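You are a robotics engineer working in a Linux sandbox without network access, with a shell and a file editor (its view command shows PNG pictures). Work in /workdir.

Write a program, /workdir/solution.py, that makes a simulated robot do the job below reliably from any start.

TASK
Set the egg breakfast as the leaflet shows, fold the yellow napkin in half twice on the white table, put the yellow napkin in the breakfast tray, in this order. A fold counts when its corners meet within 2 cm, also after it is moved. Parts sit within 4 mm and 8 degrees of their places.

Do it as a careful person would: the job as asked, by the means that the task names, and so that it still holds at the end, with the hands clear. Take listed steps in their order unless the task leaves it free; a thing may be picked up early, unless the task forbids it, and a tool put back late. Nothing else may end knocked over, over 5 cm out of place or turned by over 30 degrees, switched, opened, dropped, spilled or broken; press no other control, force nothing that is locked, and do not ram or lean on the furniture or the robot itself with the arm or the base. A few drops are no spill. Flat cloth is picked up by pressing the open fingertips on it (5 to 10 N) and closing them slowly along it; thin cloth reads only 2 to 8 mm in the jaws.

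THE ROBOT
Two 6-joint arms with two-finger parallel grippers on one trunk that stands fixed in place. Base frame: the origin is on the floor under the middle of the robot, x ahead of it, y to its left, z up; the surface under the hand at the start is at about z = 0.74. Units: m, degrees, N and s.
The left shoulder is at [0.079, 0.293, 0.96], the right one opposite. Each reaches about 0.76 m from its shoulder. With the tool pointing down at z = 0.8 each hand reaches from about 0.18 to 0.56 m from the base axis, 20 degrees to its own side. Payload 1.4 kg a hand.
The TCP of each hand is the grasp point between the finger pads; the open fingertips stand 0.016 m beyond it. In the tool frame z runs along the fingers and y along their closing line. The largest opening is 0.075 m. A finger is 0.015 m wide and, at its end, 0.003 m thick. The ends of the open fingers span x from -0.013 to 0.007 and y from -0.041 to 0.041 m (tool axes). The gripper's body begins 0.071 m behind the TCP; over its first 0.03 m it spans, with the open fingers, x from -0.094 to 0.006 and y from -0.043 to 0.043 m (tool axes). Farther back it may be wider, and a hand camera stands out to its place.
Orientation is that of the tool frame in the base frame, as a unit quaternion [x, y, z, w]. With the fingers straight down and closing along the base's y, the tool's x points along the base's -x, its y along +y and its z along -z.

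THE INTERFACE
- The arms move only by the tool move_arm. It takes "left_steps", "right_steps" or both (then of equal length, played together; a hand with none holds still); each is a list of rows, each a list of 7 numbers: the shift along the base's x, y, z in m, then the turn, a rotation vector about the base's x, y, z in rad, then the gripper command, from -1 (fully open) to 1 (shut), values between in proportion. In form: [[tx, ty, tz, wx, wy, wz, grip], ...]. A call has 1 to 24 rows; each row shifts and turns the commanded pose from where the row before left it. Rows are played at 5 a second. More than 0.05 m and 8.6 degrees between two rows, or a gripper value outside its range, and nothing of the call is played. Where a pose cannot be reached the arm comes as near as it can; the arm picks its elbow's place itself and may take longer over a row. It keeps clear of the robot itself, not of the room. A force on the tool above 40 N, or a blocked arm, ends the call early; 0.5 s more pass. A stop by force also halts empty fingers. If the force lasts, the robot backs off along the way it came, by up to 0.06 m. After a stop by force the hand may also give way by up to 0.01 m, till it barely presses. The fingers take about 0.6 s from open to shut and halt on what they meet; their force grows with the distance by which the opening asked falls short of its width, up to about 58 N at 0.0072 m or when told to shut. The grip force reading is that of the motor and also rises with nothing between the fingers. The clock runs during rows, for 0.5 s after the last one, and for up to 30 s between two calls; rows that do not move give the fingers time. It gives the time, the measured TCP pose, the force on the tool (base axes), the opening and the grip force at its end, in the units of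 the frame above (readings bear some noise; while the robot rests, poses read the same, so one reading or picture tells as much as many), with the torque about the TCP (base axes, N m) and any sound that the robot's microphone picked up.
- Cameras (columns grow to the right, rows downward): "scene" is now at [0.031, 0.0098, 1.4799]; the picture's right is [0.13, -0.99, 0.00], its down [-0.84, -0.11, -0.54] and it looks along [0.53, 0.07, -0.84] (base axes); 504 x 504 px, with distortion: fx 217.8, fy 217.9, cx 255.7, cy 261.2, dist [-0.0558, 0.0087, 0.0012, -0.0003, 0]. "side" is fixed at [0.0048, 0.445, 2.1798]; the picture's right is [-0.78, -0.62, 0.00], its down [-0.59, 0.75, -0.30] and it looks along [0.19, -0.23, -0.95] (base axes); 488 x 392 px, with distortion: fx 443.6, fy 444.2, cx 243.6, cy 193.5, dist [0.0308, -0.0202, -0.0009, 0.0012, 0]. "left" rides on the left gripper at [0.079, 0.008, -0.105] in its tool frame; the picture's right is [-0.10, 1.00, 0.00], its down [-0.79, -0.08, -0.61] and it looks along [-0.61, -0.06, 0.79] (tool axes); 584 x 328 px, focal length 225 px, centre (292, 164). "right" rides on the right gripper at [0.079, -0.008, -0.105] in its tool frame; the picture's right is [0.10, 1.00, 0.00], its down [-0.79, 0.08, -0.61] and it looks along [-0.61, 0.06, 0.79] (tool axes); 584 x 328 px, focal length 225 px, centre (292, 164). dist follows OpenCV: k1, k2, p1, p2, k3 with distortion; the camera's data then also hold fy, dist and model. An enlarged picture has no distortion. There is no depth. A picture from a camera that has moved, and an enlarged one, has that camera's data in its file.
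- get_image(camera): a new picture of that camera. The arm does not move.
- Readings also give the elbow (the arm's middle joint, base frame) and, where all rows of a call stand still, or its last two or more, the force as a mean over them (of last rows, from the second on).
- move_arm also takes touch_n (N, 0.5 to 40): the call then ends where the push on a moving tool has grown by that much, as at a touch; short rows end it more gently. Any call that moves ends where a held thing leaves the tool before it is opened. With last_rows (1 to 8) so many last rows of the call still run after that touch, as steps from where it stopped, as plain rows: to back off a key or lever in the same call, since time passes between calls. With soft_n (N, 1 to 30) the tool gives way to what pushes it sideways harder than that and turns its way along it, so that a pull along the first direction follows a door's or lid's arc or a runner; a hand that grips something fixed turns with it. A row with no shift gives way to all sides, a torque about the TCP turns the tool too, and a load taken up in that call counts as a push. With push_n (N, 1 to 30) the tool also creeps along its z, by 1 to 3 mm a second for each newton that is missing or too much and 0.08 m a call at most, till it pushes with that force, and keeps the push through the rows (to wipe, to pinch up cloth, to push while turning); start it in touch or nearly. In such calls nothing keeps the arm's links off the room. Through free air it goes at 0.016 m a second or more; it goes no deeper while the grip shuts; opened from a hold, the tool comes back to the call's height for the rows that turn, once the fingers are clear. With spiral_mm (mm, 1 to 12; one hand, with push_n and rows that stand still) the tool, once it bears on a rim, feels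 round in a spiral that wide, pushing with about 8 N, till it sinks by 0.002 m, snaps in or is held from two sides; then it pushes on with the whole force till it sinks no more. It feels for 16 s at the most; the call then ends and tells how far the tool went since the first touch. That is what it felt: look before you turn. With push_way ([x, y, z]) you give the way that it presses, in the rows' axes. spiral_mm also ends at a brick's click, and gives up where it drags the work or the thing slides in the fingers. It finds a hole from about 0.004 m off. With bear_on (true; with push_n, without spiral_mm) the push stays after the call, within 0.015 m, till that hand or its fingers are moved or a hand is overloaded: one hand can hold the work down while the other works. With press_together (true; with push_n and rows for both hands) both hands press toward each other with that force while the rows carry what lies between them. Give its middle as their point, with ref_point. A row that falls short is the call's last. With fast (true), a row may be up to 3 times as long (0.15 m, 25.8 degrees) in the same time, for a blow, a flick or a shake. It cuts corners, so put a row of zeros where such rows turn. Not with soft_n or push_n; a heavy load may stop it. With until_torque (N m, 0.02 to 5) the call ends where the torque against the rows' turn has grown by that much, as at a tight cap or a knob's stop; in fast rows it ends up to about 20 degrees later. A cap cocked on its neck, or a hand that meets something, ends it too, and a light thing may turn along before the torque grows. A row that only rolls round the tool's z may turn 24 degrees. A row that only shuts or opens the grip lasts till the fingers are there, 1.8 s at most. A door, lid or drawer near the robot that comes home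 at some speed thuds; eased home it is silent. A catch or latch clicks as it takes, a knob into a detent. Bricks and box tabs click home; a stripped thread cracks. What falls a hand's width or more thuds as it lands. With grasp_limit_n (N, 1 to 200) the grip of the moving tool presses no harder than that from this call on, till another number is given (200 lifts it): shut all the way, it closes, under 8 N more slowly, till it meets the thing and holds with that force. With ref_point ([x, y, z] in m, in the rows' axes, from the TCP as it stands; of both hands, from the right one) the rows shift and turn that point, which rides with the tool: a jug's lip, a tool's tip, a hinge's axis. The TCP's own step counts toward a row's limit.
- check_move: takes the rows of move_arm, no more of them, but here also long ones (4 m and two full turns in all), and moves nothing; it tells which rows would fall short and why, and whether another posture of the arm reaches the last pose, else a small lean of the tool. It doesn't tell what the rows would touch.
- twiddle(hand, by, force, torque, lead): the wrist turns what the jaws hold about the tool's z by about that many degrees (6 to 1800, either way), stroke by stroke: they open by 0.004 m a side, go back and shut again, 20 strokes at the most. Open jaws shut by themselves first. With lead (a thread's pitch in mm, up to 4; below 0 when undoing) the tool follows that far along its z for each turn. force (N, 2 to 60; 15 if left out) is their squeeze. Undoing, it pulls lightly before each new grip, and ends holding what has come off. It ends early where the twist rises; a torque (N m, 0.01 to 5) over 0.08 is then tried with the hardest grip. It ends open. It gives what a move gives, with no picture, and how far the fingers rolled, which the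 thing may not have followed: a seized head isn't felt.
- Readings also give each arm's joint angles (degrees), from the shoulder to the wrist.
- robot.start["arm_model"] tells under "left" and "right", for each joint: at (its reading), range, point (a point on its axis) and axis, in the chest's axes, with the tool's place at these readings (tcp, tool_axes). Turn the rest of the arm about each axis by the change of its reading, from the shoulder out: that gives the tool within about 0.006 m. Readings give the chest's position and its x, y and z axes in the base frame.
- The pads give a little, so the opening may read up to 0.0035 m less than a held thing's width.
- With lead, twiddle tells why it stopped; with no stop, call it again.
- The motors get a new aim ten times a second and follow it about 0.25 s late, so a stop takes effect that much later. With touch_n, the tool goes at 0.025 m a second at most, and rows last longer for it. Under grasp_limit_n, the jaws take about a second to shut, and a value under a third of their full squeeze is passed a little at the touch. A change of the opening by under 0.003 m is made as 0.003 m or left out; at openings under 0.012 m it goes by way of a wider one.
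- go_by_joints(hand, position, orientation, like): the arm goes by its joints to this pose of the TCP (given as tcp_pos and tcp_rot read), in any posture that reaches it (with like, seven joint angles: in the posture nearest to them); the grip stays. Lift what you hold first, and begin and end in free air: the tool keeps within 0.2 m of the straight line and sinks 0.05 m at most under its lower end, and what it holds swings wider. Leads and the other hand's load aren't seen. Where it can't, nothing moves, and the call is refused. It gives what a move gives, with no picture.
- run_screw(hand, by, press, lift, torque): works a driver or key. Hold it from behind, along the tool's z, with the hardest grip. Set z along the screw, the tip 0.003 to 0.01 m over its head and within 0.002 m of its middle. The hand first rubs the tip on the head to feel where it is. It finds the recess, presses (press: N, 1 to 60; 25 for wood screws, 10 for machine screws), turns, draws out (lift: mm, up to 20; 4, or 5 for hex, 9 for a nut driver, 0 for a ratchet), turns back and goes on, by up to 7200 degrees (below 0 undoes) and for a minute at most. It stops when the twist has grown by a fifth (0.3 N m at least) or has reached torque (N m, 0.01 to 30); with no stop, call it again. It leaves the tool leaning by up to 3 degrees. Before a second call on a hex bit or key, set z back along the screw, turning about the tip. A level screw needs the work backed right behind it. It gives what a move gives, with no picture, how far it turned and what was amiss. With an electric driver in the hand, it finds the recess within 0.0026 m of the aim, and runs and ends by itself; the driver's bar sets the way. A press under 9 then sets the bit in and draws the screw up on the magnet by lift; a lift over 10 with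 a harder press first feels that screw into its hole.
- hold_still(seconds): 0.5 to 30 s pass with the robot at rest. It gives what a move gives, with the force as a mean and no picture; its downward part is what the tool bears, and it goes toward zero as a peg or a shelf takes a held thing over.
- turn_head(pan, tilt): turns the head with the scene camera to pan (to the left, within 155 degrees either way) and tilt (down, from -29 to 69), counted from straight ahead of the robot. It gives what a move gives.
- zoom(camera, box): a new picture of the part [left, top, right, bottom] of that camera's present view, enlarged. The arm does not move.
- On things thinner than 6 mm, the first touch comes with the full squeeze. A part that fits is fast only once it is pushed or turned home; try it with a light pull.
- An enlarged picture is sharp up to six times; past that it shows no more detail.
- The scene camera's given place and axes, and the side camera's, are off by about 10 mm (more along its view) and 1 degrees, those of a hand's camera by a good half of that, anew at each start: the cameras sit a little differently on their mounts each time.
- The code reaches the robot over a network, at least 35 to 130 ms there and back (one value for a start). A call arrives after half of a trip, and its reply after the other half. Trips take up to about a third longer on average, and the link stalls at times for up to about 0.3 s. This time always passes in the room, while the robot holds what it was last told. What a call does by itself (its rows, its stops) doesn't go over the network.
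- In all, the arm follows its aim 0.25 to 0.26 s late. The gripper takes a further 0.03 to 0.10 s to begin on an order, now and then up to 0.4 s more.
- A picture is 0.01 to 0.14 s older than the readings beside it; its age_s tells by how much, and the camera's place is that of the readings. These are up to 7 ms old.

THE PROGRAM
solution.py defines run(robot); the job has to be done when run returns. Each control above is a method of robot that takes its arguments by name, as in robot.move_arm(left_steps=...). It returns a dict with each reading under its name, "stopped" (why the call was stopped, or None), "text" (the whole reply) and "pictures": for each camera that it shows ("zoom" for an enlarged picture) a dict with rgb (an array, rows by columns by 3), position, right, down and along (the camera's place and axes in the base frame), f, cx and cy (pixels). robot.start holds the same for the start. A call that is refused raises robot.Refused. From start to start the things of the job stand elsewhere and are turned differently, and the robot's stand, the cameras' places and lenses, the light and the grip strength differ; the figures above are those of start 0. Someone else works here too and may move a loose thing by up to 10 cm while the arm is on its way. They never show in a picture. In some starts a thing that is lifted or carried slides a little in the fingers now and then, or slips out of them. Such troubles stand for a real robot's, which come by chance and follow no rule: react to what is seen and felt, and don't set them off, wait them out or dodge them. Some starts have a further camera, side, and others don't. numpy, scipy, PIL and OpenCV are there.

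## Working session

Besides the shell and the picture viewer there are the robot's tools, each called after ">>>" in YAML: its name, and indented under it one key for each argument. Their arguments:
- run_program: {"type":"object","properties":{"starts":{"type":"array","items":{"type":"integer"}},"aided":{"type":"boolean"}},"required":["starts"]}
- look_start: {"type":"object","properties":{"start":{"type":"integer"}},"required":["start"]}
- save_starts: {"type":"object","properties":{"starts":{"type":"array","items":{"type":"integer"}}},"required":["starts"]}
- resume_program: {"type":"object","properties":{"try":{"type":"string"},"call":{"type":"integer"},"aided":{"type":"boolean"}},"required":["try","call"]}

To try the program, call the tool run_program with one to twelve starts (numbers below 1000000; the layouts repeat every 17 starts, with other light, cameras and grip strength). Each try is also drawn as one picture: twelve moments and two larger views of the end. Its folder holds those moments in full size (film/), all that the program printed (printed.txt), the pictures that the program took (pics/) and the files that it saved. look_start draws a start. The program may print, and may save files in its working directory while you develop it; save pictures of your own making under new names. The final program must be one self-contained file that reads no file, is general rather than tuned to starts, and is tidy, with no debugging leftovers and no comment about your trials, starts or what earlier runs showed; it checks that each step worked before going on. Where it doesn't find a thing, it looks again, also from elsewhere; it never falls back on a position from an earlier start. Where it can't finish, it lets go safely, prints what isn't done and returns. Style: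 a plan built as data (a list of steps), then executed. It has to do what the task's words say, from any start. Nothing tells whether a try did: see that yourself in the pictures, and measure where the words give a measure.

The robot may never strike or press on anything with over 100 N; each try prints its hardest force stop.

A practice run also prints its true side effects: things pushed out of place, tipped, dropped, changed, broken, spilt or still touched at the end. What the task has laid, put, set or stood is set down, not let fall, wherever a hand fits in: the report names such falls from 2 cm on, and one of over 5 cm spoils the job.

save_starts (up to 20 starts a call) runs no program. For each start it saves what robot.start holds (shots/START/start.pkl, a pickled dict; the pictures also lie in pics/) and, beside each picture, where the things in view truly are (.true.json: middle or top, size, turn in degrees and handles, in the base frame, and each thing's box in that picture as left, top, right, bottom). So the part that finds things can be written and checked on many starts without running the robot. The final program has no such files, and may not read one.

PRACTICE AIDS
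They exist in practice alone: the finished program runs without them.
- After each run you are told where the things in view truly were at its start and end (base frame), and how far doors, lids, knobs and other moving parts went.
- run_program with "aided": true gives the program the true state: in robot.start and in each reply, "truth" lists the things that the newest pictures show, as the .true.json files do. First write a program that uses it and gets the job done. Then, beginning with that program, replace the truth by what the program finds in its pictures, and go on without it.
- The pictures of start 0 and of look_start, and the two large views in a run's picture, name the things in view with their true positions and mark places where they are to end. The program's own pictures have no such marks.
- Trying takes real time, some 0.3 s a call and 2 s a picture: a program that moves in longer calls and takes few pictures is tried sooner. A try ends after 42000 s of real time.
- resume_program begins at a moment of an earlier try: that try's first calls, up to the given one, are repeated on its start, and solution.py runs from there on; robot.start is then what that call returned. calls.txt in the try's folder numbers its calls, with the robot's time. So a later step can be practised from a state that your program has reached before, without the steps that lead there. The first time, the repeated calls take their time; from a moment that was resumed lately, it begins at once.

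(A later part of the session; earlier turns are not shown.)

```bash
cd /workdir && cat build.sh && ls src tmp runs | head -150 && wc -l src/*.py
```

```text
#!/bin/bash
cd /workdir
if [ -z "$1" ]; then cat src/p[0-9]*.py > solution.py; else cat src/p[0-9]*.py src/dev.py "$@" > solution.py; fi
python3 -c "import ast;ast.parse(open('solution.py').read())" && wc -l solution.py
runs:
002_start0
003_start0
004_start0
005_start0
006_start0
006_start14
006_start8
007_start0
008_start0
008_start1
008_start2
008_start3
008_start4
008_start5
009_start0
009_start1
009_start2
009_start3
009_start4
009_start5
010_start0
010_start12
010_start13
010_start15
010_start5
010_start6
011_start12
011_start15
011_start6
012_start0
012_start10
012_start15
012_start6
013_start10
013_start13
013_start14
013_start8
013_start9
014_start10
014_start13
014_start14
014_start6
015_start0
015_start1
015_start2
016_start0
016_start10
016_start13
016_start14
016_start4
016_start6
016_start8
016_start9
017_start0
017_start10
017_start13
017_start14
017_start16
017_start2
017_start4
017_start6
017_start8
017_start9
018_start1
018_start10
018_start12
018_start14
018_start16
018_start2
018_start3
018_start5
018_start6
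018_start7
018_start8
018_start9
019_start1
019_start10
019_start13
019_start14
019_start16
019_start3
019_start4
019_start5
019_start6
019_start7
019_start8
019_start9

src:
dev.py
e1.py
e10.py
e11.py
e12.py
e13.py
e14.py
e15.py
e16.py
e17.py
e2.py
e3.py
e4.py
e5.py
e6.py
e7.py
e8.py
e9.py
exp_base.py
kin.py
off.py
p1_math.py
p2_vision.py
p3_shapes.py
p4_robot.py
p5_belief.py
p7_cell.py
vis0.py
x_cloth.py
x_cone.py
x_face.py
x_flap.py
x_two.py

tmp:
a.py
a.txt
b.py
b.txt
bat.py
bat2.py
bat3.py
c.py
cal.pkl
close.pkl
cor.py
ext.py
ext2.py
fake.py
feas.py
feas2.py
feas3.py
fing.pkl
fing.py
g.py
guard.pkl
guard.py
guard2.py
guard3.py
k.py
    34 src/dev.py
    25 src/e1.py
    21 src/e10.py
    51 src/e11.py
    38 src/e12.py
    17 src/e13.py
    18 src/e14.py
    19 src/e15.py
    14 src/e16.py
    22 src/e17.py
    22 src/e2.py
    31 src/e3.py
    23 src/e4.py
    23 src/e5.py
    22 src/e6.py
    22 src/e7.py
    52 src/e8.py
    34 src/e9.py
    52 src/exp_base.py
    32 src/kin.py
    78 src/off.py
   118 src/p1_math.py
   159 src/p2_vision.py
   146 src/p3_shapes.py
   252 src/p4_robot.py
    97 src/p5_belief.py
    87 src/p7_cell.py
    78 src/vis0.py
   120 src/x_cloth.py
    88 src/x_cone.py
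   105 src/x_face.py
    30 src/x_flap.py
   107 src/x_two.py
  2037 total
```

```bash
cd /workdir && cat src/x_two.py && cat src/e17.py
```

```text
class Board:
    def distance(s,p): return np.maximum(outside(p,[-.21,-.0965,0],[.21,.0965,.265]),(-(p[:,1]+.0965)+.27*p[:,2])*.96)
def leaflet(c):
    robot=c.body.robot; t=robot.truth.get('leaflet')
    c.things.append(Thing(Board(),true_pose(t[0]) if t else pose([c.near+.53,c.left-.47,TABLE],rot(-90*DEG*Z))))
def frame(Q): return unit(flatv(Q[1]-Q[0]+Q[2]-Q[3])),unit(flatv(Q[3]-Q[0]+Q[2]-Q[1]))
def plan2(c,Q,goal,turn,spots):
    centre=Q.mean(0); g=np.linspace(.05,.95,10); pts=np.array([Q[0]+s*(Q[1]-Q[0])+t*(Q[3]-Q[0]) for s in g for t in g]); gy=np.linalg.norm(pts-centre,axis=1).mean(); best=None
    s=np.linspace(0,1,25)[:,None]
    for p in spots:
      for bulge in (0,-.08,.08,-.16,.16):
        w=turn
        for _ in range(2):
            q=goal+rot(w*Z)@(p-Q[0]); path=p+s*(q-p)+4*s*(1-s)*bulge*np.cross(q-p,Z); ws=trail(centre,gy,path); w=ws[-1]
        J=((w-turn)/(4*DEG))**2+(bulge/.12)**2+(max(0,path[:,1].max()-c.left+.015)/.002)**2+(max(0,max(c.near+.02,.265)-path[:,0].min())/.005)**2+(max(0,.07-(p-centre)@unit(q-p))/.05)**2+(max(0,np.linalg.norm(path-[.06,.3,TABLE],axis=1).max()-.5)/.04)**2
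        if best is None or J<best[0]: best=J,path,w,bulge
    return best
def haul(c,a,path,force=8):
    body=c.body; by=flatv(path[-1]-path[0]); path=np.c_[path[:,:2],np.full(len(path),TABLE)]; n=len(path)-1; up=lambda z:[lambda T:(shifted(T,z*Z),4*MM)]
    A=solve(c,a,path[0],pointing(heading(path[n//2]-a.base)),(25,15,60),also=up(.06),room=12*MM); why=a.why
    B=solve(c,a,path[-1],A[:3,:3],(15,15,15),also=up(.06),room=12*MM); why+=a.why
    A=solve(c,a,path[0],B[:3,:3],(15,15,15),also=up(.06),room=12*MM)
    c.travel({a:shifted(A,.06*Z)},{a:0.}); low=shifted(A,.022*Z); body.move({a:a.line(low,.07)},rest=1); body.settle({a:low},1.*MM,2)
    press(body,{a:shifted(A,getattr(a,'touch',0)*Z)},force); s0=st(a); p0=apply(a.pose,END); a.touch=p0[2]-TABLE
    d=np.r_[0,np.cumsum(np.linalg.norm(np.diff(path,axis=0),axis=1))]; u=eased(d[-1],.06); pts=np.array([np.interp(u*d[-1],d,k) for k in path.T]).T; aims=[]; last=path[0]
    for p,s in zip(pts,u):
        a.push=-force*Z+.35*force*unit(flatv(p-last)); last=p; aims.append(a.aim_at(put(p+a.touch*Z,blend(A,B,s)[:3,:3],END)))
    body.play({a:aims+aims[-1:]*2}); p1=apply(a.pose,END); a.touch=p1[2]-TABLE
    body.robot.say('dragged',why,s0,st(a),'touch',mm(a.touch),'wanted',mm(by[:2]),'got',mm((p1-p0)[:2]))
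    a.push=np.zeros(3); body.move({a:[put(p1+z*Z,B[:3,:3],END) for z in (.001,.004,.01,.025,.045,.06)]},free=False)
def shift(c,a,Q,goal,way):
    Q=np.c_[Q[:,:2],np.full(4,TABLE)]; e,f=frame(Q); turn=wrap(way*DEG-heading(f)); W,H=norm(Q[1]-Q[0]),norm(Q[3]-Q[0])
    spots=[Q[0]+s*e+t*f for s in np.arange(.035,W-.03,.025) for t in np.arange(.035,H-.03,.025)]
    J,path,w,b=plan2(c,Q,np.r_[goal[:2],TABLE],turn,spots)
    c.body.robot.say('plan',f'J{J:.1f} turn {turn/DEG:.0f} {w/DEG:.0f} bulge {b}',mm(path[0]-Q[0]),mm(path[0]),mm(path[-1])); haul(c,a,path)
    return apply(pose(path[-1],rot(w*Z))@pose(-path[0]),Q)
def hold(a,K,e,f,out):
    """notes how the hand holds corner K; out: 1 at the right corner, -1 at the left"""
    G=apply(a.pose,END); a.inset,a.tail=out*(K-G)@e,(G-K)@f; a.flat=rot(-heading(f)*Z)@a.target[:3,:3]
def take2(c,a,corner,bisector,depth=.032):
    t=a.touch-1.5*MM; h=np.clip(bisector,-65,-48); way=level((h+bisector)/2*DEG); depth=min(depth,(corner[1]-c.left-.002)/-way[1]); tip=np.r_[(corner+depth*way)[:2],TABLE+t+3*MM]
    T=solve(c,a,tip,flat(h,27),(15,25,10),also=[lambda T,z=z:(jaw(shifted(T,z*Z-.055*unit(flatv(T[:3,2]))),.06),.06) for z in (-.025,.03)]); why=a.why
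    back=-unit(flatv(T[:3,2])); K=lambda out,z:jaw(shifted(T,out*MM*back+z*MM*Z),.06)
    c.travel({a:K(55,30)},{a:.06}); c.body.move(along({a:[a.target,K(55,-25)]},.08),rest=1); c.body.settle({a:K(55,-25)},1.5*MM,1)
    follow(c,{a:[K(24,-25),K(17,-8),K(8,3),K(0,5)]},.05,'scooped')
    T=shifted(T,5*MM*Z); shut_on(c,a,T,5); c.body.robot.say('taken',why,st(a),'tip-corner',mm(apply(a.pose,END)-corner)); eyes(c,[a],0)
    if a.gap<.3*MM or a.gap>12*MM: raise Trouble('no grip')
def raise_edge(c,a,by,H,turn):
    G=apply(a.target,END); R=a.target[:3,:3]; last=a.target; keys=[]
    for s,h in ((.06,.25),(.4,.65),(1,1)):
        last=solve(c,a,G+s*by+h*H*Z,rot(h*turn)@R,(20,20,25),start=last); keys.append(last)
    follow(c,{a:keys},.08,'raised',rest=1)
def trace(c,a,where,e,f,entry,depth,pitch,slant,opening=.06,inset=.024):
    """e: along the edge towards the corner"""
    body=c.body; robot=body.robot; K=np.r_[where()[:2],TABLE+.003]; h=heading(f)/DEG-a.sign*slant; S=K-entry*e-.008*f; best=None
    for cam in (-a.sign,a.sign):
        T=solve(c,a,S,flat(h,pitch,cam),(10,10,8),opening,also=[lambda T,b=b:(jaw(shifted(T,b),opening),opening) for b in (0*Z,.05*Z-.02*f,(depth+.008)*f,(depth+.008)*f+(entry-inset)*e)],room=8*MM); J=float(a.why.split('J')[1][:-1])+(6 if cam==a.sign else 0)
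        if best is None or J<best[0]: best=J,T,a.why+f'cam{cam}'
        if J<6: break
    _,T,why=best; at=lambda P:jaw(put(P,T[:3,:3],END),opening)
    c.travel({a:at(S+.05*Z-.02*f)},{a:opening}); low=at(S+.02*Z-.004*f); body.move({a:a.line(low,.07)},rest=1); body.settle({a:low},1.*MM,2)
    press(body,{a:at(S+(getattr(a,'touch',0)-.004)*Z)},3); dz=a.pose[2,3]-at(S)[2,3]; s0=st(a); a.touch=dz+.0005; a.push=np.zeros(3); S=S+(dz+.002)*Z
    body.move({a:[at(S+.002*Z),at(S+.002*Z),at(S)]},free=False); eyes(c,[a],0); c.shots('before entry')
    P=S+(depth+.008)*f+.008*e; follow(c,{a:[at(P)]},.04,'entered'); eyes(c,[a],0)
    K=where(); P=np.r_[(K-(inset+.022)*e+depth*f)[:2],S[2]]; follow(c,{a:[at(P)]},.04,'traced'); eyes(c,[a],0); c.shots('traced')
    K=where(); P=P+np.clip((K-P)@e-inset,0,.045)*e+.003*Z; follow(c,{a:[at(P)]},.04); eyes(c,[a],0); K=where()
    shut_on(c,a,put(P+.003*Z,T[:3,:3],END),5); robot.say('trace grip',why,s0,'dz',mm(dz),st(a),'corner-tip',mm(K-apply(a.pose,END)),'now',mm(where()-apply(a.pose,END))); eyes(c,[a],0)
    if a.gap<.3*MM or a.gap>12*MM: raise Trouble('no grip')
    D=np.r_[(where()-apply(a.pose,END))[:2],0]; D*=norm(where()-apply(a.pose,END))/norm(D)
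    return apply(a.pose,END)+D*(not FAKE)+FAKE*(inset*e-depth*f)
def hfold2(c,span,length,O,way,lower,upper,slack=.004,tip=.45,over=0.):
    L,R=c.body.arms; robot=c.body.robot; last={a:a.target for a in (L,R)}; tail=(L.tail+R.tail)/2; f=level(way*DEG); n=np.cross(Z,f); half={a:span/2-a.inset-slack/2 for a in (L,R)}
    robot.say('holds',[(mm(a.inset),mm(a.tail)) for a in (L,R)]); P0={a:apply(a.target,END) for a in (L,R)}; R0={a:a.target for a in (L,R)}
    def keys(W,by={}):
        out={L:[],R:[]}
        for s,z,flip,*mix in W:
            P={a:np.r_[O[:2],TABLE+a.touch+z]+s*f+a.sign*half[a]*n+(a.tail-tail)*(rot(flip*DEG*n)@f*[1,1,-1])+by.get(a,0) for a in (L,R)}
            W_={a:rot(way*DEG*Z)@rot(flip*tip*DEG*Y*(abs(a.flat[2,1])>.4))@a.flat for a in (L,R)}
            if mix:
                m=mix[0]; P={a:np.r_[(m*P[a]+(1-m)*P0[a])[:2],max(P[a][2],P0[a][2])] for a in P}; W_={a:blend(R0[a],pose(rotation=W_[a]),m)[:3,:3] for a in P}
                d=P[L]-P[R]; extra=norm(d)-half[L]-half[R]+.006
                if extra>0: P[L]=P[L]-extra/2*unit(d); P[R]=P[R]+extra/2*unit(d)
            for a in (L,R):
                last[a]=solve(c,a,P[a],W_[a],(15,20,25),start=last[a],other={b:last[b] for b in last if b is not a}); out[a].append(last[a])
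        return out
    hang=length-tail; h=length/2
    follow(c,keys([(.03,.05,15,.1),(.04,.13,50,.35),(.04,.23,70,.7),(.02,hang+.025,80)]),.10,'hung',rest=3); c.shots('hung')
    follow(c,keys([(.012,hang+.002,80),(.065,hang-.035,90),(.13,hang-.1,90),(h+.03+over,h-tail+.008-over,90)]),.08,'laid half'); c.shots('laid half'); eyes(c,[L,R],0)
    s=tail+(0 if FAKE else np.clip((np.mean(list(lower().values()),axis=0)-np.r_[O[:2],TABLE])@f,-.06,.06))
    follow(c,keys([(s+.1,.115,55),(s+.04,.062,25),(s+.012,.035,5)]),.07,'came back'); c.shots('came back'); eyes(c,[L,R],0)
    by={a:np.clip(flatv(lower()[a]-upper()[a]),-.035,.035)*(not FAKE) for a in (L,R)}; robot.say('by',[mm(v[:2]) for v in by.values()])
    follow(c,keys([(s+.012,.016,0),(s+.012,.009,0)],by),.04,'placed',rest=1); c.shots('placed'); eyes(c,[L,R],0)
    T={a:a.target for a in (L,R)}; side={a:abs(T[a][2,1])>.4 for a in T}; wide={a:.016 if side[a] else .024 for a in T}; J=lambda a,o:jaw(T[a],o*side[a])
    c.body.move({a:[J(a,o) for o in (.008,.016,.016)] for a in T},{a:[wide[a]] for a in T},free=False)
    out={a:-unit(T[a][:3,2]*[1,1,0]) if side[a] else .5*Z for a in T}
    follow(c,{a:[solve(c,a,apply(J(a,.016),END)+by,T[a][:3,:3],(15,15,15),.016) for by in (.032*out[a]+.008*Z,.045*out[a]+.06*Z)] for a in T},.05,'let go'); c.park(L,R)
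def nip(c,a,M,e,opening,force=6):
    body=c.body; best=None; M=np.r_[M[:2],TABLE]
    for s in (1,-1):
      for tilt in range(-45,46,5):
        R0=rot(tilt*DEG*e)@pointing(heading(e)+s*np.pi/2); T=put(M,R0,np.array([-2,0,16])*MM); T=shifted(T,(TABLE-apply(T,np.array([[-10,0,16],[6,0,16]])*MM)[:,2].min())*Z); J=(tilt/12)**2
        for U in (T,shifted(T,.06*Z)): J+=(max(0,7*DEG-a.margin(U))/(1.5*DEG))**2+(max(0,14*MM-a.guard(U))/(3*MM))**2+(max(0,8*MM-c.clearance(a,U,opening,touching=True))/(2*MM))**2
        if best is None or J<best[0]: best=J,T,tilt
    J,T,tilt=best; c.travel({a:shifted(T,.06*Z)},{a:opening}); low=shifted(T,.035*Z); body.move({a:a.line(low,.07)},rest=1); body.settle({a:low},1.*MM,2); eyes(c,[a],0)
    press(body,{a:shifted(T,a.touch*Z)},force); a.touch=a.pose[2,3]-T[2,3]; s0=st(a); eyes(c,[a],0); close(body,[a],0); a.push=np.zeros(3); T=shifted(T,a.touch*Z)
    body.move({a:[shifted(T,z*Z) for z in (.002,.006,.01)]},free=False); body.robot.say('nipped',f'tilt {tilt} J{J:.0f}',s0,st(a)); eyes(c,[a],0)
    if a.gap<.3*MM: raise Trouble('no nip')
@recorded
def run(robot):
    n=[1,3,4,5,6,7,8,9,10,13,14,16].index(layout(robot))
    (de,df,H),entry=[((.105,.085,.2),.115),((.06,.05,.15),.15),((.13,.10,.22),.10)][n%3 if n not in (1,10) else 0]; depth,pitch=[(.028,40),(.034,35)][n//3%2]; slant=[40,30][n%2]; wide=[.045,.06][n//2%2]
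    robot.say('variant',de,df,H,entry,depth,pitch,slant,wide); c=prepare(robot); leaflet(c); L,R=c.body.arms; now=lambda:corners(robot)
    Q=shift(c,L,now()[[2,3,0,1]],np.array([max(.335 if c.left>.38 else .345,min(now()[2,0],.36)),c.left+.03]),4); c.shots('brought')
    if not FAKE: Q=now()[[2,3,0,1]]
    e,f=frame(Q); take2(c,L,Q[0],heading(e+f)/DEG); hold(L,Q[0] if FAKE else now()[2],e,f,-1)
    raise_edge(c,L,de*e+df*f,H,30*DEG*np.cross(Z,unit(e+f))); c.shots('raised')
    if not FAKE: f=unit(flatv(now()[0]-now()[3])); e=np.cross(f,Z)
    hold(R,trace(c,R,lambda:Q[1] if FAKE else now()[3],e,f,entry,depth,pitch,slant),e,f,1)
    O=np.array([.35,c.left-.19]); hfold2(c,.353,.36,O,-6,lambda:{L:now()[1],R:now()[0]},lambda:{L:now()[2],R:now()[3]}); c.shots('FOLD 1'); K=now()
    if FAKE: K=np.r_[O,TABLE]+np.array([[0,-.176,0],[0,.176,0],[0,.176,0],[0,-.176,0]])@rot(-6*DEG*Z).T
    if max(norm(K[1]-K[2]),norm(K[0]-K[3]))>.05: return
    def strip(K):
        A,B=K[[0,3]].mean(0),K[[1,2]].mean(0); w=.174*np.cross(unit(flatv(B-A)),Z); return np.array([A,A+w,B+w,B])
    Q=shift(c,L,strip(K),np.array([.365,c.left-.225]),35); c.park(L); c.shots('turned')
    if not FAKE: Q=strip(now())
    e,f=frame(Q); M=Q[1]+.016*f+(.012-wide/2)*e; nip(c,R,M,e,wide); R.inset,R.tail,R.flat=wide/2-.002,.016,rot(-heading(f)*Z)@R.target[:3,:3]; c.shots('nipped')
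    raise_edge(c,R,-.012*e+.025*f,.085,15*DEG*np.cross(Z,unit(f-e))); c.shots('raised')
    hold(L,trace(c,L,lambda:Q[0] if FAKE else now()[[0,3]].mean(0),-e,f,.075,.026,40,45),e,f,-1)
    hfold2(c,.174,.353,np.array([.345,min(c.left-.11,.27)]),0,lambda:{L:now()[[1,2]].mean(0),R:now()[[1,2]].mean(0)},lambda:{L:now()[[0,3]].mean(0),R:now()[[0,3]].mean(0)}); c.shots('FOLD 2')
```

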